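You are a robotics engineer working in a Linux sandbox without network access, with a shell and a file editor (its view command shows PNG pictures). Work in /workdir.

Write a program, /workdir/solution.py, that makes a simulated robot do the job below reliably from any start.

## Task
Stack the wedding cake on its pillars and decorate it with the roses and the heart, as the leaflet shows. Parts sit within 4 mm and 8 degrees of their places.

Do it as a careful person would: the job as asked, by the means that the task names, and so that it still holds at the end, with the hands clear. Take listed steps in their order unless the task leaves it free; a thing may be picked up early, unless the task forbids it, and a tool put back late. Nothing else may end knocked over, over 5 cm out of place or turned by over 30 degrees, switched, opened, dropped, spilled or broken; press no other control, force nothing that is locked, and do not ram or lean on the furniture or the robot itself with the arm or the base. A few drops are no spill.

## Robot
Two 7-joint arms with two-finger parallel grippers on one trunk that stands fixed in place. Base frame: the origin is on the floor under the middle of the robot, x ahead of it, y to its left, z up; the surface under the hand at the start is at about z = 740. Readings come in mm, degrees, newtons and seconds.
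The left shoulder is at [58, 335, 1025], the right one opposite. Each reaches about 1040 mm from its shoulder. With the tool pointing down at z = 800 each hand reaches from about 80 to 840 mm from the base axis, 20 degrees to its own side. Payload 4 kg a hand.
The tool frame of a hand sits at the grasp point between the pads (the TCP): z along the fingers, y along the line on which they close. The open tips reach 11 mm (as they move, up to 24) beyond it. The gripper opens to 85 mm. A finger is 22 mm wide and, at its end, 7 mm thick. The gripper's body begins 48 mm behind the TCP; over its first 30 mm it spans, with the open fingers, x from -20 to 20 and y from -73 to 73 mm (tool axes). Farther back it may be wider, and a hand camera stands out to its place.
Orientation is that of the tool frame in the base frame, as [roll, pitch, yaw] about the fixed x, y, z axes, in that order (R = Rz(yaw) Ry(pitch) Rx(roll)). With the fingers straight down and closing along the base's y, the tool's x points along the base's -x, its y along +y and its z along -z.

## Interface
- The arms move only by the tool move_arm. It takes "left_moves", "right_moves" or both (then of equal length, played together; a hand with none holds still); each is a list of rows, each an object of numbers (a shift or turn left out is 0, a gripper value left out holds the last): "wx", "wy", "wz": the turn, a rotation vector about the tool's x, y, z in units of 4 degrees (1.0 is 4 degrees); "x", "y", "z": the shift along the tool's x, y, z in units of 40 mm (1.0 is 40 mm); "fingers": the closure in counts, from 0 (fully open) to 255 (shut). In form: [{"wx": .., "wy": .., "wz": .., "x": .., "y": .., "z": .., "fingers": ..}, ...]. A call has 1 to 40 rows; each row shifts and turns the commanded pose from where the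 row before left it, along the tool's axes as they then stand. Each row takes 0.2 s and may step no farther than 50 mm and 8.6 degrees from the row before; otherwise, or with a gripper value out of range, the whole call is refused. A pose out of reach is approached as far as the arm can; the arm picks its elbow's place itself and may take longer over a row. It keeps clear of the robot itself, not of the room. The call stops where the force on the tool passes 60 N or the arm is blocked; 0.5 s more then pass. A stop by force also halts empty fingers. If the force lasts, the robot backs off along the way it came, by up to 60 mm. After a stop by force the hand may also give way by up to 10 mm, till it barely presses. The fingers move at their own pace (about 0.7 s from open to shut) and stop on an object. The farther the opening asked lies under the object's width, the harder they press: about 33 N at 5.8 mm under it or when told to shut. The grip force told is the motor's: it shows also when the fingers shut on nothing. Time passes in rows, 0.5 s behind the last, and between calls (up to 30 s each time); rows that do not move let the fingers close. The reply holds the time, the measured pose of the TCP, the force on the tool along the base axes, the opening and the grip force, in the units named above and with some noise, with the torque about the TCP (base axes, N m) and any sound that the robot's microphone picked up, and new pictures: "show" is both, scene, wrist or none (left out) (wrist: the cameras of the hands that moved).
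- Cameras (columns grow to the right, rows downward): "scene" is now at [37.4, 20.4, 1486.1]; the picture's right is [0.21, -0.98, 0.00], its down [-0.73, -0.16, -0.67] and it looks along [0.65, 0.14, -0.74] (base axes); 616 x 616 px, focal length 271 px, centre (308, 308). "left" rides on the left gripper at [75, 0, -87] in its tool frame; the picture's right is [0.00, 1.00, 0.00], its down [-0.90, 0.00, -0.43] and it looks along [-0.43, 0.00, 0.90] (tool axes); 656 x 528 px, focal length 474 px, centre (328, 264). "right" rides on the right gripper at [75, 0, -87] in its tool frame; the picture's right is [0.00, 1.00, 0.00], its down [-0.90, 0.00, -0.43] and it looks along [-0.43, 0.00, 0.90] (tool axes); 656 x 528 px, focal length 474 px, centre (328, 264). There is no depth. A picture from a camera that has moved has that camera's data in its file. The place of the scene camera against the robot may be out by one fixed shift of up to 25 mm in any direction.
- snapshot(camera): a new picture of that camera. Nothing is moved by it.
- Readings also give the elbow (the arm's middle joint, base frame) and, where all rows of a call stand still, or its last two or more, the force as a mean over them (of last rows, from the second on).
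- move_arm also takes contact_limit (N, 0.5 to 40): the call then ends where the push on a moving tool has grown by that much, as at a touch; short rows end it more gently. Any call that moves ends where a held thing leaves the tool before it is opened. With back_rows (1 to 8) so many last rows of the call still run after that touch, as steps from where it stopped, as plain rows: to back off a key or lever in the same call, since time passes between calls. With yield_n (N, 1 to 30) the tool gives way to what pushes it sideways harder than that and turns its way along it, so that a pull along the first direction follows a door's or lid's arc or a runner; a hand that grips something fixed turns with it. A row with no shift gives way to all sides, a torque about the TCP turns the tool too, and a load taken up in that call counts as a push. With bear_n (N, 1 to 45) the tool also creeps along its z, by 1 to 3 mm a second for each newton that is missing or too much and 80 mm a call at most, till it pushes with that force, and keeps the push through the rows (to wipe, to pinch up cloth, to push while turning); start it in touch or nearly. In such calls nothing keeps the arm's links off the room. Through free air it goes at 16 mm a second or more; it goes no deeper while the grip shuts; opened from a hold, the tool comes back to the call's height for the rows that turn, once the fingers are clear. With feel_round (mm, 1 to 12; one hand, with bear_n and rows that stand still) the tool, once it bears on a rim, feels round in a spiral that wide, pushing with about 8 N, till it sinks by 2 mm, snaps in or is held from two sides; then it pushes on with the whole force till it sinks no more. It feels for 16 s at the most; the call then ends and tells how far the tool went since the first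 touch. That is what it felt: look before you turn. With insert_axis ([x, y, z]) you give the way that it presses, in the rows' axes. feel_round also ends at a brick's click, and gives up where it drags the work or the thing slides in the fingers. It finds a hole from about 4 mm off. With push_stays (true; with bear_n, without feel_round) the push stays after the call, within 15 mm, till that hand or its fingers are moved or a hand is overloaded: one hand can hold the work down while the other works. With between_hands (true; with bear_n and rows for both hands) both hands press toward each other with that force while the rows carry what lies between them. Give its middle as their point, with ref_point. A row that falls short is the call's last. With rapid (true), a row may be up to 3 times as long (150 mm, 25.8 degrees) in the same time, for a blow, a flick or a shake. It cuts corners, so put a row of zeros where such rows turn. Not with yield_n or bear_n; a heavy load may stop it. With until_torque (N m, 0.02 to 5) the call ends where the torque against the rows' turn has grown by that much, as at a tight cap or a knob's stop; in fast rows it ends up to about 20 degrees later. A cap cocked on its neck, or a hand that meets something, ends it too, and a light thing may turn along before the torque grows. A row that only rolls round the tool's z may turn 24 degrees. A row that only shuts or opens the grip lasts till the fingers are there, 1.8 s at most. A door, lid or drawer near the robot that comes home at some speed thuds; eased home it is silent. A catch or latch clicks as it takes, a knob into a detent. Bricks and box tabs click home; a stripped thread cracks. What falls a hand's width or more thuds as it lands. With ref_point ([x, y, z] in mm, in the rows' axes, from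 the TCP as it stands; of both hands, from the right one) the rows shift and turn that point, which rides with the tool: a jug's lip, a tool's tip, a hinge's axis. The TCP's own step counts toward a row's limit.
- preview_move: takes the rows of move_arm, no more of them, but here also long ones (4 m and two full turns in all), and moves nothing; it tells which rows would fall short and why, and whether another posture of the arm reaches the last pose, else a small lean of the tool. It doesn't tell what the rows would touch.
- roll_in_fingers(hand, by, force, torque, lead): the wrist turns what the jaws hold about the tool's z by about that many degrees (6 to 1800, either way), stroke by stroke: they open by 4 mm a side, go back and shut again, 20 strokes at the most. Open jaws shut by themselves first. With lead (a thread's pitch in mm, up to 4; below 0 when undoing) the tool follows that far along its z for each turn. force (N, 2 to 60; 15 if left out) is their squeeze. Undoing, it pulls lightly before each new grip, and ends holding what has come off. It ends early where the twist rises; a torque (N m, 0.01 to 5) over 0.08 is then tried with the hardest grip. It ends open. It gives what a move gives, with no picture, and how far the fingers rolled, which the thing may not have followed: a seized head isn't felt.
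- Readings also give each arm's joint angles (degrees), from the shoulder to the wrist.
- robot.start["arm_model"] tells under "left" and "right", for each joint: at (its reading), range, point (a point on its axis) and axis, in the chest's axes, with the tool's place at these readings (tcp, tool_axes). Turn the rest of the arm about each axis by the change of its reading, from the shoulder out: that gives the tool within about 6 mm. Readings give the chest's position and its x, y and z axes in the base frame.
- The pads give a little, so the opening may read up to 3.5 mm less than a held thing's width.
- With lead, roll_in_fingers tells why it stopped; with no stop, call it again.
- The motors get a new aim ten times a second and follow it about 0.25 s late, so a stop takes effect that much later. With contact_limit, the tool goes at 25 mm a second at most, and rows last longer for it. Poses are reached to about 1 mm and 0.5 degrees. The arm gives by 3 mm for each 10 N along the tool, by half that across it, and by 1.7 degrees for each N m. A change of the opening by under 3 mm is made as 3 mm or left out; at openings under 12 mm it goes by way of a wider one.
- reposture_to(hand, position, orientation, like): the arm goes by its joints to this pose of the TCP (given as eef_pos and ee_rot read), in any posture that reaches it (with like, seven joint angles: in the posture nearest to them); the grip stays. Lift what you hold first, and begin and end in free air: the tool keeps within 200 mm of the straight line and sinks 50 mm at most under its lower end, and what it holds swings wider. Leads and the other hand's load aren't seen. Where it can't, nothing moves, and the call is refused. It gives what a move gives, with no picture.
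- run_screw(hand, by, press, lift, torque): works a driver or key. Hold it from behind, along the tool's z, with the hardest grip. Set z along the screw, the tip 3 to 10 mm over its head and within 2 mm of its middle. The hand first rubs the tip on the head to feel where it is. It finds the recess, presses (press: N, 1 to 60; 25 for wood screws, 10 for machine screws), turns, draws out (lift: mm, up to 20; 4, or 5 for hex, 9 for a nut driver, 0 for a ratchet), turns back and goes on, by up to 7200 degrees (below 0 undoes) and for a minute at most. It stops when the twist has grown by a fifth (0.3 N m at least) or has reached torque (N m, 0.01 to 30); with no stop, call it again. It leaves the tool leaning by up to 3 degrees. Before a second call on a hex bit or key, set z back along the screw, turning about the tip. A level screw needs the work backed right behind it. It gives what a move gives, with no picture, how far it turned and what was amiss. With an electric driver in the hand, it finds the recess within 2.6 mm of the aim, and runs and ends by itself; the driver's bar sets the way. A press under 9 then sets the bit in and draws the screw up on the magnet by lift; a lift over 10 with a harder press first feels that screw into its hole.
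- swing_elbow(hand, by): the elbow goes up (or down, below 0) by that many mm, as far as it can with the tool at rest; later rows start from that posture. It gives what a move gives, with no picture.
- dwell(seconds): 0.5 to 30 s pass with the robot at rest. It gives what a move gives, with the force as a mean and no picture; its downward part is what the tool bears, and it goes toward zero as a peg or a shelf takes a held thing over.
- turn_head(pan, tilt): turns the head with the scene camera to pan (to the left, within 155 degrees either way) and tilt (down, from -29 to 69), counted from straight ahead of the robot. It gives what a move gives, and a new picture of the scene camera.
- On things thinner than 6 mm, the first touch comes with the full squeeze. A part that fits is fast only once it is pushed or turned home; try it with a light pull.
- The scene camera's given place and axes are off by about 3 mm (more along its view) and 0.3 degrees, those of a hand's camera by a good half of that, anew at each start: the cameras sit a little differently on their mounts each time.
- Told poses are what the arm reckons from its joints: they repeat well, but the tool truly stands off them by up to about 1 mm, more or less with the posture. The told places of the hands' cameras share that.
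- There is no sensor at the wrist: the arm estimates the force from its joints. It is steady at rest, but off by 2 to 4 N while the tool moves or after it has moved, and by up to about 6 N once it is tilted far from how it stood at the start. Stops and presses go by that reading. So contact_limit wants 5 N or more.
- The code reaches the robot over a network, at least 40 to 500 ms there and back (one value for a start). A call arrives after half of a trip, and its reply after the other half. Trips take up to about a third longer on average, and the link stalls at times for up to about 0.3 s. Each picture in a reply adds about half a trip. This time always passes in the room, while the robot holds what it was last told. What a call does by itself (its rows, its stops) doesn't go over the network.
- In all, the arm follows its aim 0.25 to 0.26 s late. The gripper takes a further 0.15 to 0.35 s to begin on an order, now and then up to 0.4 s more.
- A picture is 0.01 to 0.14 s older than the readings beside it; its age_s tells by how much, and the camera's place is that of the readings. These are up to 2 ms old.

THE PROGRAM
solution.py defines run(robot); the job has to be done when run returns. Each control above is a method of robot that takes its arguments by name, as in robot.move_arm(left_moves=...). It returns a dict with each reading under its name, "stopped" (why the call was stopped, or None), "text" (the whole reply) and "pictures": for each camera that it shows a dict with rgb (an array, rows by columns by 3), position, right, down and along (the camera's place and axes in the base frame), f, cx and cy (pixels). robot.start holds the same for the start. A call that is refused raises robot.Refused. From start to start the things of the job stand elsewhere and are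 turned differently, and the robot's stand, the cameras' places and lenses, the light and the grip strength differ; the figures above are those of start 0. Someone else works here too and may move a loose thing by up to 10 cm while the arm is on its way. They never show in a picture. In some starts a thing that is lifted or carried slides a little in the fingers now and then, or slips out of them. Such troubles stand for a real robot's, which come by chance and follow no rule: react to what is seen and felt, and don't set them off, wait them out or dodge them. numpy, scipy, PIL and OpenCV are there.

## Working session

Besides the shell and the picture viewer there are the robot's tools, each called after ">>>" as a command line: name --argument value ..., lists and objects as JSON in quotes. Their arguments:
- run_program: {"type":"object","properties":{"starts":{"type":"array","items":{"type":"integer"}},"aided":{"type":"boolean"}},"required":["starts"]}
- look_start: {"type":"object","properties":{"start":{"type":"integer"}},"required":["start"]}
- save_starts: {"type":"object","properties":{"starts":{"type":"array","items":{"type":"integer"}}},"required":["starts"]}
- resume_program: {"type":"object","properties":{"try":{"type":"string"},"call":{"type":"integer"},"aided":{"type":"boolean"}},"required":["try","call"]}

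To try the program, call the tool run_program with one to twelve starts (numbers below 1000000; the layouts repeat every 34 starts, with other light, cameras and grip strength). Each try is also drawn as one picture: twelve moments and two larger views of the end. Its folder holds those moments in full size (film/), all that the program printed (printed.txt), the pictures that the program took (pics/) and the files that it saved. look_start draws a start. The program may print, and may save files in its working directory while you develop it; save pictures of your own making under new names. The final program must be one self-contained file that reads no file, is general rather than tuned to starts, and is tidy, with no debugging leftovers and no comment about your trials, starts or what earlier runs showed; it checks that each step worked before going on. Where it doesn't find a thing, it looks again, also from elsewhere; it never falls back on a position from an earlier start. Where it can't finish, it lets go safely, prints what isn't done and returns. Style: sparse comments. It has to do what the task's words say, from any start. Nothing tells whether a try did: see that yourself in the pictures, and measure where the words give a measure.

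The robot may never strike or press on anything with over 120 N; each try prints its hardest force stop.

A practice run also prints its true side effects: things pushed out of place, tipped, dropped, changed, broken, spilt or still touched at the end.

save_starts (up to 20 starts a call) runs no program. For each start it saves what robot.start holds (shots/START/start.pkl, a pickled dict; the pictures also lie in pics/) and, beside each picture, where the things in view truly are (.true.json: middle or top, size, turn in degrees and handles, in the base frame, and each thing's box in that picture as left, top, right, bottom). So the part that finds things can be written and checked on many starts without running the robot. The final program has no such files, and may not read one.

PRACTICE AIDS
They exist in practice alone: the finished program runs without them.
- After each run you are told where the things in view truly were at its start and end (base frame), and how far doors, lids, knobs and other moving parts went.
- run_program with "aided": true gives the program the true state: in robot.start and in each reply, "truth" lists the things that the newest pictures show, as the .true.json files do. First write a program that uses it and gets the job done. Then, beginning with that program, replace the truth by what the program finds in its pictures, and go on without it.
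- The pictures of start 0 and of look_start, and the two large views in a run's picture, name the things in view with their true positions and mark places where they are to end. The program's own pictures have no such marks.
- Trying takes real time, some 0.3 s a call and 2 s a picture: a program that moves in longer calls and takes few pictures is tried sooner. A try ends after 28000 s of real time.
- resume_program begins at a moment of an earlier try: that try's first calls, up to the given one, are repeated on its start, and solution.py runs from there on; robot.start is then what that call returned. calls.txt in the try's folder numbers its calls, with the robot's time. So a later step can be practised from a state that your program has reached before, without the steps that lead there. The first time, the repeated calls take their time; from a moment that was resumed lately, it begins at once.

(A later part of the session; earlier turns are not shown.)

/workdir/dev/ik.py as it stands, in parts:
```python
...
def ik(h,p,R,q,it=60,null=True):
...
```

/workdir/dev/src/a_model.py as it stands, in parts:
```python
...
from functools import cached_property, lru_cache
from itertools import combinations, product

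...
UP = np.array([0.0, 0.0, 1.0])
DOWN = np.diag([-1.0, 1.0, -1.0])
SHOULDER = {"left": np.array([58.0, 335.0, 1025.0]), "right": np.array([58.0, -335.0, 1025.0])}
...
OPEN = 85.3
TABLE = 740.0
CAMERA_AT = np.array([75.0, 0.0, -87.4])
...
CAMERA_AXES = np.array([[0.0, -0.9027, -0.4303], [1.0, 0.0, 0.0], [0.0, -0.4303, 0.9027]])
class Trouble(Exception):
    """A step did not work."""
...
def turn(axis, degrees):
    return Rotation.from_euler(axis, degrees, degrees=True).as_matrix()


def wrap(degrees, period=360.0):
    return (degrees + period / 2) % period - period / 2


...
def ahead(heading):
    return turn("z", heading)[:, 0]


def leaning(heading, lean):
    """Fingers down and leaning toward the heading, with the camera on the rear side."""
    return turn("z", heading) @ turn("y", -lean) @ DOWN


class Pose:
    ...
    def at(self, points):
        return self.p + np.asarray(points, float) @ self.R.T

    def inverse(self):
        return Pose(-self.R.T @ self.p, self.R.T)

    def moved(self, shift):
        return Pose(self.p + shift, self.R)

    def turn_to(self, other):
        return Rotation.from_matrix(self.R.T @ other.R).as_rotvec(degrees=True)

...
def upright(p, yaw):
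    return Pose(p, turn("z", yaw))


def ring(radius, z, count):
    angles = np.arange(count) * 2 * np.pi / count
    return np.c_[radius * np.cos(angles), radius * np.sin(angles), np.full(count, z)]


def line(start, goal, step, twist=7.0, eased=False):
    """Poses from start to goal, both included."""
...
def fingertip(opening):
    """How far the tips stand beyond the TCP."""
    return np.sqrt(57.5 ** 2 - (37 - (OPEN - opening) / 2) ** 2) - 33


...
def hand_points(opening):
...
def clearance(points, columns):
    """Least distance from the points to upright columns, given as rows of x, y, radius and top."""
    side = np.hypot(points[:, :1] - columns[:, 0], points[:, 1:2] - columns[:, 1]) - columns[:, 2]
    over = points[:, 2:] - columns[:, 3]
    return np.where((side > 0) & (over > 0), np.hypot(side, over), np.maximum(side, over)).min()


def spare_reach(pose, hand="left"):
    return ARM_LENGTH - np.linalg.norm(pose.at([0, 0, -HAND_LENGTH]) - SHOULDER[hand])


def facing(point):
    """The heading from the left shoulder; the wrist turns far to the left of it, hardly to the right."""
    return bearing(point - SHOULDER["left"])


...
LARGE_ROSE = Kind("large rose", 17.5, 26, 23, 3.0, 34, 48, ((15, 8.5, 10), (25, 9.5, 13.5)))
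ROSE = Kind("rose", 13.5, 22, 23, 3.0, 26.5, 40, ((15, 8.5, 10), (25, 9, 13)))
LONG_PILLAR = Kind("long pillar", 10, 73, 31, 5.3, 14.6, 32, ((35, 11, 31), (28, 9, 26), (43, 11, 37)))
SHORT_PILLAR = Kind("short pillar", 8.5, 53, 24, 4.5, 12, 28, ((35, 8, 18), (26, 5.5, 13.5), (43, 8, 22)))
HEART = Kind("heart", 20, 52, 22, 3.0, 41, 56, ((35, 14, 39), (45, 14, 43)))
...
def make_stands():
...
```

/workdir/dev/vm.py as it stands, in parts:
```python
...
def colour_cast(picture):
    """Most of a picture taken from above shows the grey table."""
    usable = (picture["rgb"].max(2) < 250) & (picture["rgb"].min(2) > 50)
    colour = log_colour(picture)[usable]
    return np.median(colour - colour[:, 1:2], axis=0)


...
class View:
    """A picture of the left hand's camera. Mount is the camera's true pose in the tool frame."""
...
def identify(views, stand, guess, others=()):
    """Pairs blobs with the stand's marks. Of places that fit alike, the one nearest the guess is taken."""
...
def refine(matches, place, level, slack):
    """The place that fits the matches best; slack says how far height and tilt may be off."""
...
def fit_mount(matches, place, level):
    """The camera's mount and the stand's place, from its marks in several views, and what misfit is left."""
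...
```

View /tmp/m1.png

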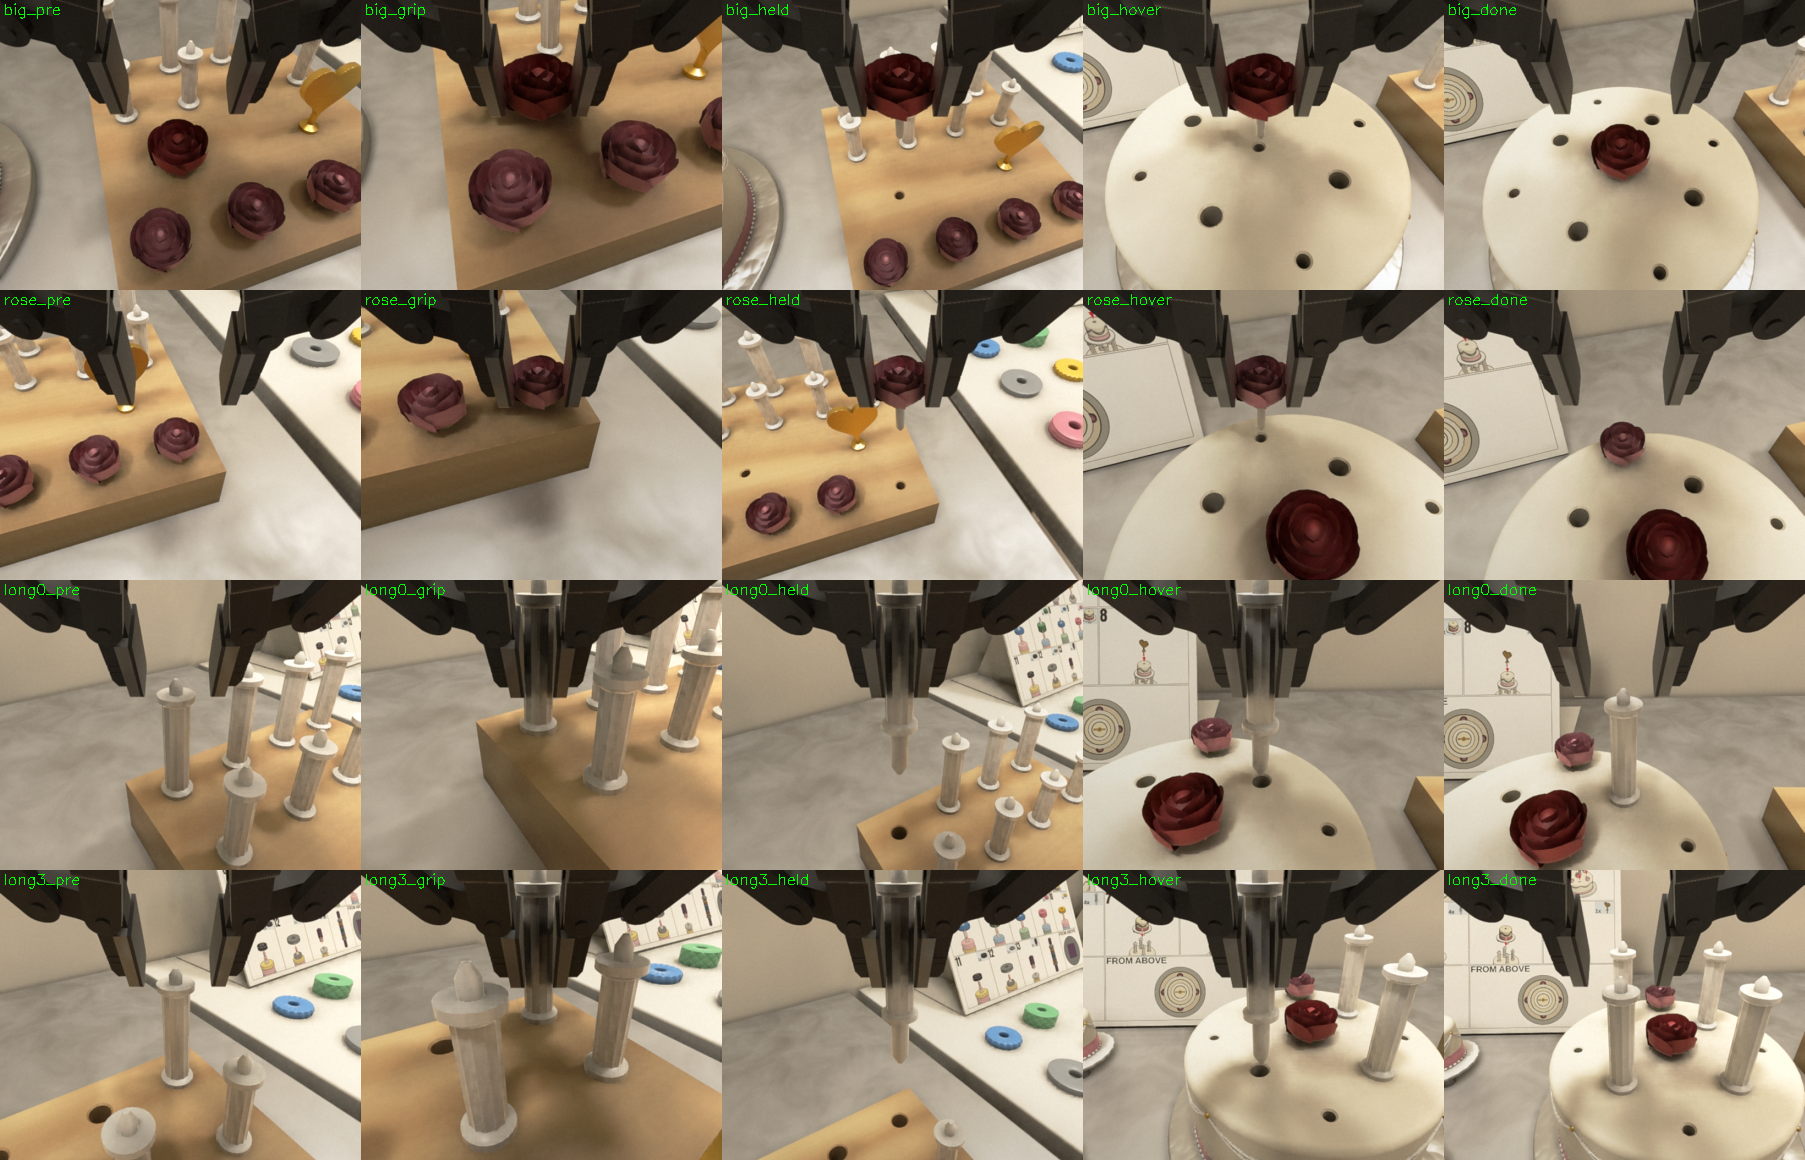

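View /tmp/m2.png

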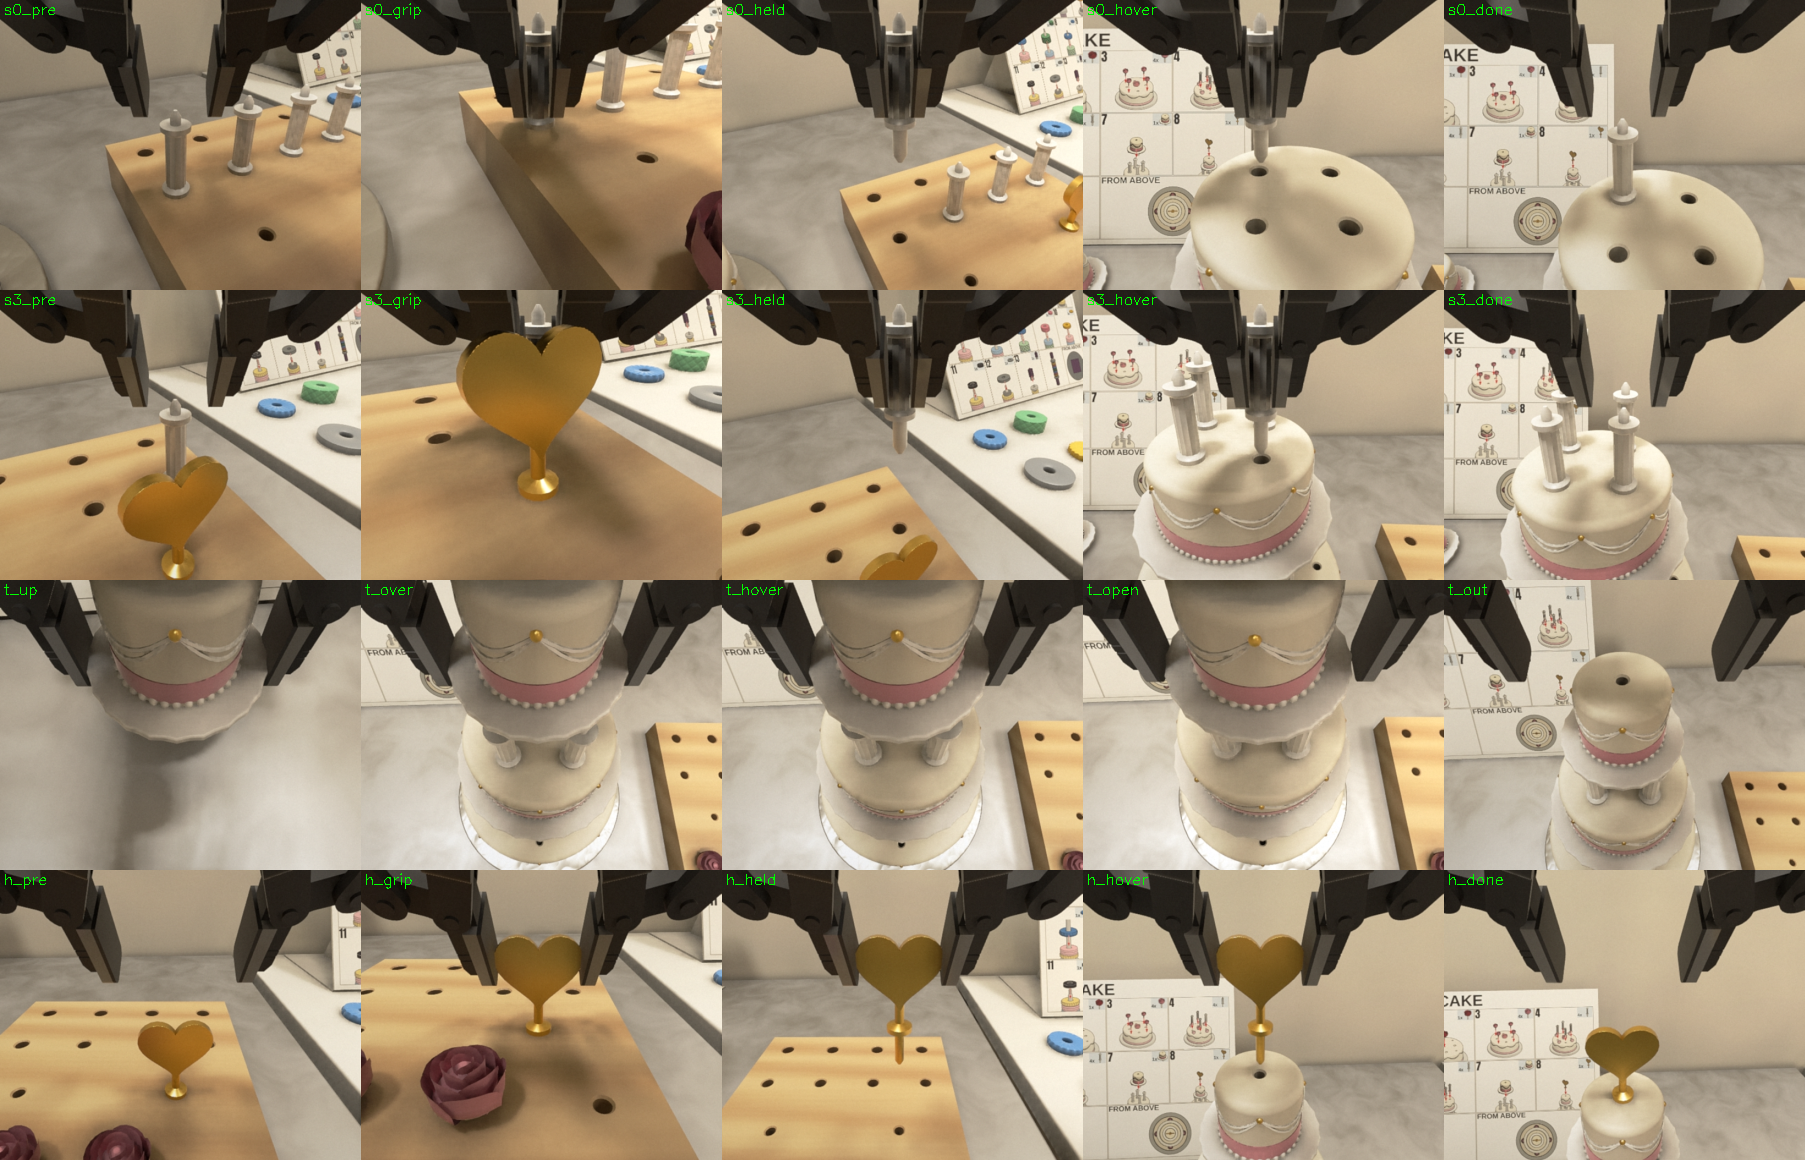

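```bash
cd /workdir/dev/src; cat > c_moving.py <<'E'

# Moving

def row(a, b):
    values = [*(a.R.T @ (b.p - a.p) / 40), *(a.turn_to(b) / 4)]
    return dict(zip(("x", "y", "z", "wx", "wy", "wz"), map(float, values)))


def rows(path):
    return [row(a, b) for a, b in zip(path, path[1:])]


def closure(opening):
    return int(np.clip(round((OPEN - opening) / OPEN * 255), 0, 255))


def through(stops, step, eased=False):
    return stops[:1] + [pose for a, b in zip(stops, stops[1:]) for pose in line(a, b, step, eased=eased)[1:]]


def routes(start, goal):
    """Ways from start to goal, shortest first: straight, or raised and drawn back toward the robot."""
    found = []
    for rise, back, late in product((0, 40, 90, 150, 220, 300, 380), (0, 70, 150, 240), (False, True)):
        level = min(start.p[2], goal.p[2]) + rise
        limit = max(max(start.p[0], goal.p[0]) - back, 330)
        first, last = (Pose([min(end.p[0], limit), end.p[1], max(end.p[2], level)], end.R) for end in (start, goal))
        stops = [start, first, last, goal]
        if late:
            stops[1:3] = Pose([*start.p[:2], first.p[2]], start.R), first, last, Pose([*goal.p[:2], last.p[2]], goal.R)
        stops = stops[:1] + [b for a, b in zip(stops, stops[1:]) if a.distance(b) > 0 or a.R is not b.R]
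        found.append((sum(a.distance(b) + 10 for a, b in zip(stops, stops[1:])), stops))
    return [stops for _, stops in sorted(dict(found).items())]


def is_free(stops, points, columns, hand):
    """Whether the route is in reach and keeps a margin, which may shrink toward its ends."""
    ends = [(end, clearance(end.at(points), columns)) for end in (stops[0], stops[-1])]
    reach = min(12, *(spare_reach(end, hand) for end, _ in ends))
    for pose in through(stops, 14)[1:-1]:
        margin = min(22, *(room + 0.15 * pose.distance(end) - 1 for end, room in ends))
        if spare_reach(pose, hand) < reach or clearance(pose.at(points), columns) < margin:
            return False
    return True


class Arms:
    """The robot's controls. Moves return why they were stopped, or None."""

    def __init__(self, robot):
        self.robot, self.state = robot, robot.start

    def pose(self, hand="left"):
        return Pose(self.state[f"{hand}_eef_pos"], turn("xyz", self.state[f"{hand}_ee_rot"]))

    def width(self, hand="left"):
        return self.state[f"{hand}_grip_width"]

    def squeeze(self):
        return self.state["left_gripper_force"]

    def play(self, paths, opening=None, **options):
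        moves = {f"{hand}_moves": rows(path) for hand, path in paths.items()}
        first_rows = next(iter(moves.values()))
        if opening is not None:
            first_rows[0]["fingers"] = closure(opening)
        for k in range(0, len(first_rows), 40):
            self.state = self.robot.move_arm(**{name: part[k:k + 40] for name, part in moves.items()}, **options)
            if self.state["stopped"]:
                break
        return self.state["stopped"]

    def go(self, goal, step=40, hand="left", **options):
        return self.play({hand: line(self.pose(hand), goal, step)}, **options)

    def rise(self, height, step=20):
        return self.go(self.pose().moved(height * UP), step)

    def settle(self, goal, hand="left"):
        for _ in range(3):
            self.wait(0.5)
            if self.pose(hand).distance(goal) < 0.35 and np.linalg.norm(self.pose(hand).turn_to(goal)) < 0.3:
                break
            self.go(goal, 10, hand)

    def grip(self, opening):
        self.state = self.robot.move_arm(left_moves=[{"fingers": closure(opening)}])

    def wait(self, seconds):
        self.state = self.robot.dwell(seconds=seconds)

    def can_follow(self, stops, hand="left"):
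        reply = self.robot.preview_move(**{f"{hand}_moves": rows(stops)})
        return f"{hand} hand would fall short" not in reply

    def picture(self):
        self.wait(0.5)
        return self.robot.snapshot(camera="left")["pictures"]["left"]

E
cat > d_job.py <<'E'

# The job

PARKED = {"left": Pose([400, 300, 1100], DOWN), "right": Pose([330, -450, 1100], DOWN)}
SEARCH = [np.array([x, y, TABLE + 50]) for x, y in
          ((600, -80), (620, 420), (620, 180), (720, 380), (460, 420), (460, 150), (460, -120), (720, 80), (640, 540))]
PLATE = 71.3
LIFTER_SLOPE = 35


def viewpoint(target, heading, lean, distance):
    """The tool's pose from which the camera sees the target clear of the fingers."""
    R = leaning(heading, lean)
    return Pose(target - R @ (CAMERA_AT + CAMERA_AXES @ [0, -0.14, 0.99] * distance), R)


def lifters(centre, across, gap):
    """Both hands wide open, each with its lower finger as a ramp under the middle tier's plate."""
    slope = np.radians(LIFTER_SLOPE)
    level = 1 + 7.5 * np.cos(slope)
    radius = PLATE - (11 - level) / np.tan(slope) + gap
    poses = {}
    for hand, side in (("left", 1), ("right", -1)):
        R = turn("z", across - 90) @ turn("x", side * (LIFTER_SLOPE - 90)) @ DOWN
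        edge = centre + side * radius * ahead(across) + level * UP
        poses[hand] = Pose(edge - R @ [0, side * OPEN / 2, fingertip(OPEN)], R @ turn("z", 90 + 90 * side))
    return poses


def pusher(centre, heading, gap=0):
    """The left hand upright behind the middle tier's plate, its fingers 56 apart."""
    return upright(centre, heading) @ Pose([76.6 + gap, 0, 3 + fingertip(56)], DOWN)


class Job:
    def __init__(self, robot):
        self.arms = Arms(robot)
        self.bottom, self.middle, self.small, self.rack = self.stands = make_stands()
        self.mount = Pose(CAMERA_AT, CAMERA_AXES)
        self.cast = colour_cast(robot.start["pictures"]["left"])
        self.load = np.empty((0, 3))

    def steps(self):
        return [("finding the tiers and the rack", self.survey),
                ("the large rose", lambda: self.fill(self.bottom, LARGE_ROSE)),
                ("the small roses", lambda: self.fill(self.bottom, ROSE)),
                ("the long pillars", lambda: self.fill(self.bottom, LONG_PILLAR)),
                ("the middle tier", self.stack_middle),
                ("the short pillars", lambda: self.fill(self.middle, SHORT_PILLAR)),
                ("the small tier", self.stack_small),
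                ("the heart", lambda: self.fill(self.small, HEART))]

    # Getting about

    def known(self, but=None):
        return [stand for stand in self.stands if stand.place and stand is not but]

    def columns(self, but=None, table=True):
        found = [column for stand in self.known(but) for column in stand.columns()]
        return np.array(found + [(0, 0, 5000, TABLE if table else 0)])

    def travel(self, goal, hand="left", opening=None, step=45, carried=None):
        widths = {round(self.arms.width(hand)), round(opening or self.arms.width(hand))}
        points = np.vstack([*map(hand_points, widths), self.load])
        columns = self.columns(carried)
        free = (stops for stops in routes(self.arms.pose(hand), goal) if is_free(stops, points, columns, hand))
        for stops in islice(free, 5):
            if self.arms.can_follow(stops, hand):
                stopped = self.arms.play({hand: through(stops, step)}, opening)
                if stopped or self.arms.pose(hand).distance(goal) > 8:
                    raise Trouble(f"the {hand} hand did not get there ({stopped})")
                return
        raise Trouble(f"there is no free way for the {hand} hand")

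    # Looking

    def look(self):
        return View(self.arms.picture(), self.mount, self.cast)

    def look_at(self, target, distance, lean=10, aside=5, opening=None):
        self.travel(viewpoint(target, facing(target) + aside, lean, distance), opening=opening)
        return self.look()

    def update(self, stand, views, slack=0.5):
        """Corrects the stand's place from these views and returns the marks that they show."""
        others = [other for other in self.known(stand) if other.level == stand.level]
        place, matches = identify(views, stand, stand.place, others)
        if matches:
            stand.place = refine(matches, place, stand.level, slack)
        return matches

    def locate(self, stand):
        """Looks closely at the stand, and searches the table if it is not where it was."""
        for spot in [None, *SEARCH]:
            if spot is not None:
                stand.place = None
                self.update(stand, [self.look_at(spot, 400, opening=OPEN)])
            for aside in (5, 35):
                if stand.place is None:
                    break
                view = self.look_at(stand.top(), 200 + stand.radius, 15, aside)
                if len(self.update(stand, [view])) >= (2 if stand is self.small else 3):
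                    return
        raise Trouble(f"the {stand.name} is not to be seen")

    def survey(self):
        self.travel(PARKED["right"], "right")
        first = View(self.arms.robot.start["pictures"]["left"], self.mount, self.cast)
        self.update(self.bottom, [first])
        self.locate(self.bottom)
        self.calibrate()
        for stand in (self.rack, self.middle, self.small):
            self.locate(stand)

    def calibrate(self):
        """Finds how the hand camera sits on its mount, from the bottom tier seen from several sides."""
        for _ in range(3):
            matches = []
            for distance, lean, aside in ((220, -10, 10), (210, 35, 5), (230, 25, 70), (300, 5, 45)):
                matches += self.update(self.bottom, [self.look_at(self.bottom.top(), distance, lean, aside)])
            if len(matches) >= 20:
                mount, place, misfit = fit_mount(matches, self.bottom.place, TABLE)
                if misfit < 1.2:
                    self.mount, self.bottom.place = mount, place
                    return
        raise Trouble("the views of the bottom tier do not agree")

    # Roses, pillars and the heart

    def holds(self, stand, sites, tools):
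        """Ways to hold a part at one of the sites, as (site, heading, tool on the part), roomiest first."""
        found = []
        for site in sites:
            kind, hole = site.kind, stand.hole(site)
            columns = np.vstack([self.columns(stand), *stand.columns(body=False, without=site)])
            asides = [stand.place.yaw - facing(hole)] if kind is HEART else range(3, 70, 6)
            for aside, (rank, tool) in product(asides, enumerate(tools)):
                pose = upright(hole, facing(hole) + aside) @ tool
                room = clearance(pose.at(hand_points(kind.opening)), columns)
                reach = spare_reach(pose.moved((kind.height + 20) * UP))
                if room > 1.5 and reach > 0:
                    score = min(room, 10) + min(reach, 40) / 5 - abs(aside - 12) / 25 - 1.5 * rank
                    found.append((score, (site, facing(hole) + aside, tool)))
        if not found:
            raise Trouble(f"there is no room for the hand at the {stand.name}")
        return [hold for _, hold in sorted(found, key=lambda entry: -entry[0])]

    def take(self, kind):
        """Draws a part from the rack and returns the tool's pose on it."""
        rack, arms = self.rack, self.arms
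        self.locate(rack)
        sites = [site for site in rack.sites if site.kind is kind and site.filled]
        site, heading, tool = self.holds(rack, sites, [kind.tool(grip) for grip in kind.grips])[0]
        pose = upright(rack.hole(site), heading) @ tool
        above = pose.moved((kind.height + 15) * UP)
        self.travel(above, opening=kind.opening)
        self.update(rack, [self.look()])
        pose = upright(rack.hole(site), heading) @ tool
        if pose.distance(above.moved(-(kind.height + 15) * UP)) > 5:
            raise Trouble("the rack was moved")
        arms.settle(pose.moved((kind.height + 15) * UP))
        if arms.go(pose, 12, contact_limit=6):
            arms.go(above, 12)
            raise Trouble(f"the hand met something on its way to the {kind.name}")
        arms.settle(pose)
        pose = arms.pose()
        arms.grip(kind.width - 6)
        if abs(arms.width() - kind.width) > 3 or arms.squeeze() < 5:
            arms.grip(kind.opening)
            arms.go(above, 12)
            raise Trouble(f"the fingers did not close on the {kind.name}")
        arms.rise(kind.spike + 8, 8)
        site.filled = False
        self.load = tool.inverse().at(kind.points())
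        self.travel(pose.moved((kind.spike + 70) * UP - 30 * ahead(heading)))
        self.update(rack, [self.look()])
        offset = (pose.p - rack.hole(site)) @ turn("z", heading)
        return Pose(offset * [1, 0, 1], tool.R)

    def insert(self, stand, site, tool):
        kind, arms = site.kind, self.arms
        for attempt in range(3):
            _, heading, _ = self.holds(stand, [site], [tool])[0]
            seat = lambda: upright(stand.hole(site), heading) @ tool
            self.travel(seat().moved((kind.spike + 55) * UP - 90 * ahead(heading)))
            if not self.update(stand, [self.look()]):
                self.locate(stand)
                continue
            hover = (kind.spike + 9) * UP
            self.travel(seat().moved(hover))
            before = seat()
            if not self.update(stand, [self.look()]) or seat().distance(before) > 5:
                continue
            arms.settle(seat().moved(hover))
            arms.go(seat().moved(UP), 4, contact_limit=5)
            if arms.pose().p[2] - seat().p[2] < kind.spike - 8:
                break
            arms.go(seat().moved(hover), 8)
        else:
            raise Trouble(f"the {kind.name} does not go into its hole")
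        arms.grip(kind.opening)
        self.load, site.filled = self.load[:0], True
        arms.go(seat().moved((kind.height + 15) * UP), 12)
        self.look()

    def fill(self, stand, kind):
        sites = [site for site in stand.sites if site.kind is kind]
        for site in sorted(sites, key=lambda site: -np.linalg.norm((stand.hole(site) - SHOULDER["left"])[:2])):
            self.insert(stand, site, self.take(kind))

    # The tiers

    def seat_on(self, stand, pillar):
        return stand.place @ Pose([0, 0, stand.height + pillar.height - 8])

    def sits(self, tier, seat):
        """Looks at the tier from two sides and says whether it sits on its pillars."""
        views = [self.look_at(tier.top(), 200, lean, aside) for lean, aside in ((30, 50), (25, 5))]
        tier.level = seat.p[2]
        if len(self.update(tier, views, slack=6)) < 4:
            raise Trouble(f"the {tier.name} is not to be seen on its pillars")
        good = tier.place.distance(seat) < 3.2 and tier.place.tilt < 2.5 and abs(wrap(tier.place.yaw - seat.yaw)) < 6
        if good:
            tier.place = upright([*tier.place.p[:2], seat.p[2]], tier.place.yaw)
        return good

    def lifting_room(self, centre, across):
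        """How well both hands fit at the middle tier if it stands there; below zero they do not."""
        columns, spare = self.columns(self.middle, table=False), []
        for gap in (0, 15):
            for hand, pose in lifters(centre, across, gap).items():
                spare += [spare_reach(pose, hand) - 12, clearance(pose.at(hand_points(OPEN)), columns) - 10]
        return min(spare)

    def lifting_line(self, start, goal):
        """The best direction from the right hand to the left for carrying the tier between these places."""
        swing = wrap(goal.yaw - start.yaw)
        best = (-np.inf, None)
        for across in range(65, 116, 5):
            room = min(self.lifting_room(start.p, across), self.lifting_room(goal.p, across + swing))
            if room > 0 and 65 <= across + swing <= 115:
                best = max(best, (min(room, 25) - abs(across + swing / 2 - 88) / 3, across))
        return best[1]

    def push_middle(self):
        """Draws the middle tier toward the robot, to where there is room for both hands."""
        tier, arms = self.middle, self.arms
        centre, columns = tier.place.p, self.columns(tier, table=False)
        options = []
        for aside, length in product(range(3, 75, 6), range(30, 300, 15)):
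            heading = facing(centre) + aside
            goal = centre - length * ahead(heading)
            if goal[0] < 370 or heading < facing(goal) + 2:
                continue
            start = pusher(centre, heading, 6)
            way = np.linspace(centre, goal, 12)
            room = min(clearance(start.at(hand_points(56)), columns), clearance(way, columns) - PLATE,
                       spare_reach(start.moved(80 * UP)))
            ease = min(self.lifting_room(goal, across) for across in (75, 100)) if room > 3 else 0
            if ease > 0:
                options.append((min(room, 15) + min(ease, 20) / 2 - length / 20, heading, length))
        if not options:
            raise Trouble("there is no way to draw the middle tier into the open")
        _, heading, length = max(options)
        above = pusher(centre, heading, 6).moved(80 * UP)
        self.travel(above, opening=56)
        if not self.update(tier, [self.look()]) or np.linalg.norm(tier.place.p - centre) > 4:
            return
        centre = tier.place.p
        arms.settle(pusher(centre, heading, 6).moved(80 * UP))
        if not arms.go(pusher(centre, heading, 6), 15, contact_limit=6):
            tier.place = tier.place.moved(-length * ahead(heading))
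            arms.go(pusher(tier.place.p, heading), 6)
            arms.go(pusher(tier.place.p, heading, 8), 8)
        arms.rise(80)

    def carry_middle(self, goal, across):
        tier, arms = self.middle, self.arms
        start = tier.place
        swing = wrap(goal.yaw - start.yaw)
        ready = lifters(start.p + 25 * UP, across, 30)
        self.travel(Pose(ready["left"].p + 90 * UP, leaning(100, 0)), opening=OPEN)
        for hand in ("left", "right"):
            self.travel(ready[hand], hand, OPEN)
        self.look()
        for hand, pose in lifters(start.p, across, 12).items():
            arms.go(pose.moved(3 * UP), 8, hand, contact_limit=6)
            arms.settle(pose, hand)
        top = max(start.p[2], goal.p[2]) + 20
        stages = [(start.p, across, 12), (start.p, across, -1), (start.p + 12 * UP, across, -1),
                  ([*start.p[:2], top], across, -1), ([*goal.p[:2], top], across + swing, -1),
                  (goal.p + 10 * UP, across + swing, -1), (goal.p - (3 if goal.p[2] > TABLE + 5 else 0) * UP, across + swing, -1),
                  (goal.p - (3 if goal.p[2] > TABLE + 5 else 0) * UP, across + swing, 14)]
        for (a, b), step in zip(zip(stages, stages[1:]), (2, 2, 12, 12, 4, 2, 3)):
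            a, b = np.hstack(a), np.hstack(b)
            count = int(np.ceil(1.6 * max(np.linalg.norm(b - a) / step, 2)))
            shares = (1 - np.cos(np.linspace(0, np.pi, count + 1))) / 2
            poses = [lifters(q[:3], *q[3:]) for q in a + shares[:, None] * (b - a)]
            if arms.play({hand: [pose[hand] for pose in poses] for hand in ready}):
                raise Trouble("the hands were stopped with the middle tier")
            self.look()
        tier.place = goal
        self.travel(PARKED["right"], "right")
        self.travel(Pose([450, 420, max(1000, top + 150)], leaning(100, 0)))

    def stack_middle(self):
        tier = self.middle
        for attempt in range(6):
            if tier.level == TABLE:
                self.locate(self.bottom)
                self.locate(tier)
            seat = self.seat_on(self.bottom, LONG_PILLAR)
            turned = upright(tier.place.p, seat.yaw)
            if (across := self.lifting_line(tier.place, seat)) is not None:
                self.carry_middle(seat, across)
                if self.sits(tier, seat):
                    return
            elif abs(wrap(seat.yaw - tier.place.yaw)) > 8 and (across := self.lifting_line(tier.place, turned)) is not None:
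                self.carry_middle(turned, across)
            else:
                self.push_middle()
        raise Trouble("the middle tier does not sit on its pillars")

    def stack_small(self):
        tier, arms = self.small, self.arms
        tool = Pose([0, 0, 12.5] - leaning(0, 15) @ [0, 0, 7.8], leaning(0, 15))
        self.locate(self.middle)
        seat = self.seat_on(self.middle, SHORT_PILLAR)
        self.locate(tier)
        swing = wrap(seat.yaw - tier.place.yaw)
        heading = max(facing(tier.place.p), facing(seat.p) - swing) + 6
        hold = upright(tier.place.p, heading) @ tool
        self.travel(hold.moved(45 * UP - 70 * ahead(heading)), opening=OPEN)
        self.update(tier, [self.look()])
        hold = upright(tier.place.p, heading) @ tool
        arms.go(hold.moved(8 * UP - 45 * ahead(heading)), 15)
        arms.settle(hold.moved(-30 * ahead(heading)))
        arms.go(hold, 6)
        arms.settle(hold)
        for attempt in range(4):
            arms.grip(74.5)
            arms.wait(1.5)
            if arms.width() < 76.5:
                break
            arms.grip(OPEN)
        self.look()
        tool = tier.place.inverse() @ arms.pose()
        self.load = tool.inverse().at(np.vstack([ring(41, 0, 16), ring(41, 14, 16)]))
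        arms.rise(20, 4)
        self.look()
        self.travel((seat @ tool).moved(30 * UP), step=15, carried=tier)
        arms.settle((seat @ tool).moved(12 * UP))
        self.look()
        arms.go((seat @ tool).moved(0.5 * UP), 2)
        self.look()
        arms.grip(OPEN)
        self.load, tier.place = self.load[:0], seat
        arms.go(arms.pose().moved(-45 * ahead(heading + swing)), 8)
        if not self.sits(tier, seat):
            raise Trouble("the small tier does not sit on its pillars")

    def leave(self):
        self.travel(PARKED["left"], opening=OPEN)


def run(robot):
    job = Job(robot)
    steps = job.steps()
    for k, (name, step) in enumerate(steps):
        try:
            step()
        except (Trouble, robot.Refused) as trouble:
            print(f"Stopped: {trouble}. Not done: {', '.join(name for name, _ in steps[k:])}.")
            break
    job.leave()
E
sed -i 's/from itertools import combinations, product/from itertools import combinations, islice, product/' a_model.py
cat > z_dev.py <<'E'


# ---- development hooks ----
import pickle, time, traceback
np.set_printoptions(precision=1, suppress=True, linewidth=200)
_D = dict(n=0, pic=0, truth=[], log=[], last={}, job=None, tag='')
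_NAME = {"bottom tier": "bottom cake tier", "middle tier": "middle cake tier", "small tier": "small cake tier"}


def _say(*a):
    print('[c%d p%d t%.0f]' % (_D['n'], _D['pic'], _D.get('t', 0)), *a, flush=True)


class _Proxy:
    def __init__(s, robot):
        s._r, s.start, s.Refused = robot, robot.start, robot.Refused

    def __getattr__(s, name):
        def call(**kw):
            r = getattr(s._r, name)(**kw)
            _D['n'] += 1
            _D['t'] = r.get('t', _D.get('t', 0))
            if r.get('truth'): _D['truth'] = r['truth']
            if r.get('pictures'):
                _D['pic'] += 1
            if name == 'preview_move' and 'short' in r['text']: _say('preview:', r['text'][:200])
            if r.get('stopped'): _say('STOP', r['stopped'][:110], 'F', r.get('left_force'), 'w', r.get('left_grip_width'))
            for k in r:
                if 'sound' in k.lower() or 'hear' in k.lower(): _say('SOUND', k, r[k])
            _D['log'].append(dict(n=_D['n'], pic=_D['pic'], name=name, tag=_D['tag'], kw={k: v for k, v in kw.items() if 'moves' not in k},
                                  reply={k: v for k, v in r.items() if k not in ('pictures', 'text')},
                                  cam={c: {a: b for a, b in p.items() if a != 'rgb'} for c, p in (r.get('pictures') or {}).items()},
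                                  mount=(_D['job'].mount.p, _D['job'].mount.R) if _D['job'] else None))
            return r
        return call


def _wrap(cls, name, after=None, before=None):
    f = getattr(cls, name)
    def g(self, *a, **k):
        if before: before(self, *a, **k)
        r = f(self, *a, **k)
        if after: after(self, r, *a, **k)
        return r
    setattr(cls, name, g)


def _after_update(job, m, stand, views, slack=0.5):
    err = ''
    for t in _D['truth']:
        if t['name'] == _NAME.get(stand.name) and stand.place is not None:
            err = 'err %s yaw %.1f' % (stand.place.p - [*t['centre'][:2], t['foot_top_z'][0]], wrap(stand.place.yaw - t['yaw'] - 90))
    if stand.name == 'rack' and stand.place is not None:
        e = [np.array(stand.hole(s)[:2]) - t['centre'][:2] for s in stand.sites if s.filled for t in _D['truth']
             if np.hypot(*(stand.hole(s)[:2] - t['centre'][:2])) < 12 and t['foot_top_z'][0] < 762]
        if e: err = 'err %s' % np.mean(e, 0)
    _say(' upd', stand.name, ''.join(x.mark.look[0] for x in m), None if stand.place is None else '%s %.1f' % (stand.place.p, stand.place.yaw), err, ('tilt %.1f' % stand.place.tilt) if slack > 2 and m else '')


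def _after_look(job, view):
    tool = view.tool
    for t in _D['truth']:
        c = tool.inverse().at(t['centre'])
        if np.linalg.norm(c) < (110 if 'middle' in t['name'] else 45) and (len(job.load) or 'middle' in t['name']) and 'bottom' not in t['name']:
            _say('   hand', t['name'], c, 'tilt', t['tilt'], 'yaw', t['yaw'], 'at', t['centre'], 'w', job.arms.width(), job.arms.squeeze())


def _tagger(name):
    def before(job, *a, **k):
        _D['tag'] = name + ' ' + ' '.join(getattr(x, 'name', '') or (('%d,%d' % (x.u, x.v)) if hasattr(x, 'u') else '') for x in a)
        _say('==', _D['tag'])
    return before


_wrap(Job, '__init__', lambda job, r, *a: _D.update(job=job))
_wrap(Job, 'update', _after_update)
_wrap(Job, 'look', _after_look)
for _n in ('take', 'insert', 'push_middle', 'carry_middle', 'stack_small', 'sits'):
    _wrap(Job, _n, before=_tagger(_n))
_wrap(Job, 'calibrate', lambda job, r: _say('mount', job.mount.p - CAMERA_AT, Pose([0, 0, 0], CAMERA_AXES).turn_to(job.mount) * 10))
_run = run


def run(robot):
    t0 = time.process_time()
    try:
        _run(_Proxy(robot))
    except Exception:
        traceback.print_exc()
    _say('cpu', time.process_time() - t0)
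    pickle.dump(_D['log'], open('log.pkl', 'wb'))
E
cat > ../build.sh <<'E'
#!/bin/bash
# build.sh [dev]
cd /workdir/dev/src
cat [a-y]_*.py > ../vm.py
if [ "$1" = dev ]; then cat ../vm.py z_dev.py > /workdir/solution.py; else cp ../vm.py /workdir/solution.py; fi
python3 -m pyflakes ../vm.py 2>/dev/null; python3 -c "import ast;ast.parse(open('/workdir/solution.py').read())"; wc -l ../vm.py
E
chmod +x ../build.sh; ../build.sh dev; ls /workdir/runs/013_start0/pics | head; python3 --version
```

```text
899 ../vm.py
178_left.json
178_left.png
181_left.json
181_left.png
186_right.json
186_right.png
193_right.json
193_right.png
194_left.json
194_left.png
Python 3.13.15
```

```bash
cd /workdir/dev; cat > mock.py <<'E'
import sys,json,glob,pickle,time
sys.path.insert(0,'/workdir/dev')
import numpy as np
import ik as IK
import vm
from vm import *
np.set_printoptions(precision=0,suppress=True,linewidth=200)
def layout(s):
    T={}
    for f in glob.glob(f'/workdir/shots/{s}/pics/*.true.json'):
        for t in json.load(open(f))['things']: T[t['name']]=t
    P=lambda n: upright([*T[n]['centre'][:2],740],T[n]['yaw']+90)
    r=P('large sugar rose')@Pose([26,-50,0])
    return {'bottom tier':P('bottom cake tier'),'middle tier':P('middle cake tier'),'small tier':P('small cake tier'),'rack':r}
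class Refused(Exception): pass
class Mock:
    Refused=Refused
    def __init__(s,start,useik):
        s.start=pickle.load(open(f'/workdir/shots/{start}/start.pkl','rb')); s.st={k:v for k,v in s.start.items() if k!='pictures'}
        s.P={h:Pose(s.st[h+'_eef_pos'],turn('xyz',s.st[h+'_ee_rot'])) for h in('left','right')}
        s.q={h:np.array(s.st[h+'_joint angles']) for h in s.P}; s.n=0; s.rows=0; s.useik=useik; s.tag=''; s.worst={}
    def rep(s):
        s.n+=1
        for h,p in s.P.items():
            s.st[h+'_eef_pos']=p.p; s.st[h+'_ee_rot']=Rotation.from_matrix(p.R).as_euler('xyz',degrees=True)
        return dict(s.st,stopped=None)
    def move_arm(s,**kw):
        for h in s.P:
            for r in kw.get(h+'_moves',[]):
                s.rows+=1
                d=np.array([r.get(k,0) for k in'xyz'])*40; w=np.array([r.get('w'+k,0) for k in 'xyz'])*4
                assert np.linalg.norm(d)<=50 and np.linalg.norm(w)<=8.6,(d,w)
                s.P[h]=s.P[h]@Pose(d,Rotation.from_rotvec(w,degrees=True).as_matrix())
                if 'fingers' in r:
                    w=OPEN-r['fingers']/255*OPEN; s.st[h+'_grip_width']=w+(6 if len(r)==1 and min(abs(k.width-6-w) for k in (ROSE,LARGE_ROSE,HEART,LONG_PILLAR,SHORT_PILLAR))<0.3 else 0); s.st[h+'_gripper_force']=20
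            if s.useik and kw.get(h+'_moves'):
                s.q[h],e,m,_=IK.ik(h,s.P[h].p,s.P[h].R,s.q[h],40)
                if e>2 or m<1: s.worst[s.tag,h]=min(s.worst.get((s.tag,h),99),round(m-e,1))
        return s.rep()
    def dwell(s,**k): return s.rep()
    def preview_move(s,**k): s.n+=1; return {}
class J(Job):
    def look(s): s.pics+=1; return None
    def update(s,stand,views,slack=.5):
        if stand.place is None: stand.place=s.L[stand.name]
        return [1]*6
    def calibrate(s):
        for distance, lean, aside in ((220, -10, 10), (210, 35, 5), (230, 25, 70), (300, 5, 45)): s.look_at(s.bottom.top(), distance, lean, aside)
    def push_middle(s):
        a=s.middle.place.p; super().push_middle(); s.notes.append(f'push {a[:2]}->{s.middle.place.p[:2]}')
    def carry_middle(s,goal,across):
        s.notes.append(f'carry b{across} sw{wrap(goal.yaw-s.middle.place.yaw):.0f} z{goal.p[2]:.0f}'); super().carry_middle(goal,across)
    def holds(s,stand,sites,tools):
        r=super().holds(stand,sites,tools); site,h,tool=r[0]
        pose=upright(stand.hole(site),h)@tool
        room=clearance(pose.at(hand_points(site.kind.opening)),np.vstack([s.columns(stand),*stand.columns(body=False,without=site)]))
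        if room<5: s.notes.append(f'{site.kind.name}@{stand.name[:4]} room {room:.1f}')
        return r
if __name__=='__main__':
  useik='ik' in sys.argv
  for st in [int(a) for a in sys.argv[1:] if a!='ik'] or range(20):
    t0=time.process_time(); m=Mock(st,useik); j=J(m); j.L=layout(st); j.pics=0; j.notes=[]
    try:
        for name,step in j.steps(): m.tag=name; step()
        j.leave(); res='ok'
    except Trouble as e:
        import traceback; res=f'FAIL {name}: {e} '+' '.join(f'{f.name}:{f.lineno}' for f in traceback.extract_tb(e.__traceback__)[2:])
    print(st,res,'calls',m.n,'rows',m.rows,'pics',j.pics,'cpu %.0f'%(time.process_time()-t0),'|','; '.join(j.notes),m.worst or '',flush=True)
E
OMP_NUM_THREADS=1 timeout 550 python3 mock.py 0 1 2 3
```

```text
0 ok calls 364 rows 1270 pics 119 cpu 3 | long pillar@rack room 4.9; push [586. 409.]->[453. 383.]; carry b90 sw0 z887; short pillar@rack room 4.1 
1 ok calls 363 rows 1290 pics 119 cpu 3 | long pillar@rack room 4.8; push [572. 417.]->[425. 386.]; carry b90 sw-9 z887; short pillar@rack room 4.1 
2 ok calls 363 rows 1284 pics 119 cpu 3 | push [579. 436.]->[404. 351.]; carry b70 sw23 z887; short pillar@rack room 4.1 
3 ok calls 364 rows 1283 pics 119 cpu 3 | push [516. 426.]->[375. 374.]; carry b105 sw-20 z887; short pillar@rack room 4.0 
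```

```bash
cd /workdir/dev; OMP_NUM_THREADS=1 timeout 570 python3 mock.py ik $(seq 0 9) > /tmp/a.txt & cd /workdir/dev; OMP_NUM_THREADS=1 timeout 570 python3 mock.py ik $(seq 10 19) > /tmp/b.txt; wait; cat /tmp/a.txt /tmp/b.txt
```

```text
0 ok calls 364 rows 1270 pics 119 cpu 5 | long pillar@rack room 4.9; push [586. 409.]->[453. 383.]; carry b90 sw0 z887; short pillar@rack room 4.1 {('finding the tiers and the rack', 'right'): np.float64(-31.2), ('finding the tiers and the rack', 'left'): np.float64(-5.6)}
1 ok calls 363 rows 1290 pics 119 cpu 5 | long pillar@rack room 4.8; push [572. 417.]->[425. 386.]; carry b90 sw-9 z887; short pillar@rack room 4.1 {('finding the tiers and the rack', 'right'): np.float64(-30.4)}
2 ok calls 363 rows 1284 pics 119 cpu 5 | push [579. 436.]->[404. 351.]; carry b70 sw23 z887; short pillar@rack room 4.1 {('finding the tiers and the rack', 'right'): np.float64(-31.0)}
3 ok calls 364 rows 1283 pics 119 cpu 5 | push [516. 426.]->[375. 374.]; carry b105 sw-20 z887; short pillar@rack room 4.0 {('finding the tiers and the rack', 'right'): np.float64(-32.0), ('the short pillars', 'left'): np.float64(0.4)}
4 ok calls 352 rows 1233 pics 116 cpu 4 | long pillar@rack room 4.9; carry b80 sw7 z887; short pillar@rack room 4.1 {('finding the tiers and the rack', 'right'): np.float64(-31.7)}
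5 ok calls 352 rows 1194 pics 116 cpu 4 | long pillar@rack room 5.0; long pillar@rack room 4.8; carry b75 sw8 z887; short pillar@rack room 4.1 {('finding the tiers and the rack', 'right'): np.float64(-32.4)}
6 ok calls 352 rows 1230 pics 116 cpu 4 | long pillar@rack room 5.0; carry b75 sw24 z887; short pillar@rack room 4.1 {('finding the tiers and the rack', 'right'): np.float64(-29.6)}
7 ok calls 364 rows 1271 pics 119 cpu 5 | long pillar@rack room 4.9; push [568. 445.]->[440. 341.]; carry b75 sw22 z887; short pillar@rack room 4.1 {('finding the tiers and the rack', 'right'): np.float64(-31.2)}
8 ok calls 364 rows 1262 pics 119 cpu 5 | long pillar@rack room 4.8; push [488. 408.]->[371. 382.]; carry b100 sw-20 z887; short pillar@rack room 4.1 
9 ok calls 363 rows 1276 pics 119 cpu 5 | push [589. 445.]->[435. 387.]; carry b90 sw7 z887; short pillar@rack room 4.1 {('finding the tiers and the rack', 'right'): np.float64(-30.9)}
10 ok calls 364 rows 1301 pics 119 cpu 5 | long pillar@rack room 4.9; long pillar@rack room 4.4; long pillar@rack room 1.9; push [576. 422.]->[430. 389.]; carry b80 sw13 z887; short pillar@rack room 2.9; short pillar@rack room 2.9 {('finding the tiers and the rack', 'right'): np.float64(-31.0)}
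11 ok calls 364 rows 1311 pics 119 cpu 5 | long pillar@rack room 4.8; long pillar@rack room 4.8; push [541. 444.]->[388. 383.]; carry b85 sw17 z887; short pillar@rack room 4.1 {('finding the tiers and the rack', 'right'): np.float64(-30.3)}
12 ok calls 352 rows 1216 pics 116 cpu 4 | long pillar@rack room 4.9; carry b75 sw15 z887; short pillar@rack room 4.1 {('finding the tiers and the rack', 'right'): np.float64(-30.7)}
13 ok calls 363 rows 1310 pics 119 cpu 5 | long pillar@rack room 4.9; long pillar@rack room 1.9; push [540. 441.]->[372. 375.]; carry b100 sw-18 z887; short pillar@rack room 2.7; short pillar@rack room 2.8 {('finding the tiers and the rack', 'right'): np.float64(-32.3), ('the short pillars', 'left'): np.float64(-0.8)}
14 ok calls 363 rows 1281 pics 119 cpu 5 | push [585. 425.]->[449. 362.]; carry b100 sw-17 z887; short pillar@rack room 3.8 {('finding the tiers and the rack', 'right'): np.float64(-33.4), ('finding the tiers and the rack', 'left'): np.float64(-115.5), ('the large rose', 'left'): np.float64(-100.3), ('the small roses', 'left'): np.float64(-112.0), ('the long pillars', 'left'): np.float64(-125.7), ('the middle tier', 'left'): np.float64(-126.1), ('the short pillars', 'left'): np.float64(-110.8), ('the small tier', 'left'): np.float64(-87.4), ('the heart', 'left'): np.float64(-93.2)}
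15 ok calls 353 rows 1236 pics 116 cpu 4 | long pillar@rack room 4.8; carry b85 sw2 z887; short pillar@rack room 4.1 {('finding the tiers and the rack', 'right'): np.float64(-32.0), ('finding the tiers and the rack', 'left'): np.float64(-14.5)}
16 ok calls 363 rows 1314 pics 119 cpu 5 | push [580. 445.]->[377. 391.]; carry b80 sw8 z887; short pillar@rack room 3.9 {('finding the tiers and the rack', 'right'): np.float64(-32.4), ('the middle tier', 'right'): np.float64(-84.5)}
17 ok calls 353 rows 1212 pics 116 cpu 4 | long pillar@rack room 4.9; long pillar@rack room 4.8; carry b75 sw25 z887; short pillar@rack room 4.1 {('finding the tiers and the rack', 'right'): np.float64(-30.4)}
18 ok calls 353 rows 1240 pics 116 cpu 4 | long pillar@rack room 4.9; carry b75 sw19 z887; short pillar@rack room 4.1 
19 ok calls 363 rows 1272 pics 119 cpu 5 | push [564. 434.]->[446. 342.]; carry b90 sw2 z887; short pillar@rack room 4.1 {('finding the tiers and the rack', 'left'): np.float64(-2.2)}
```

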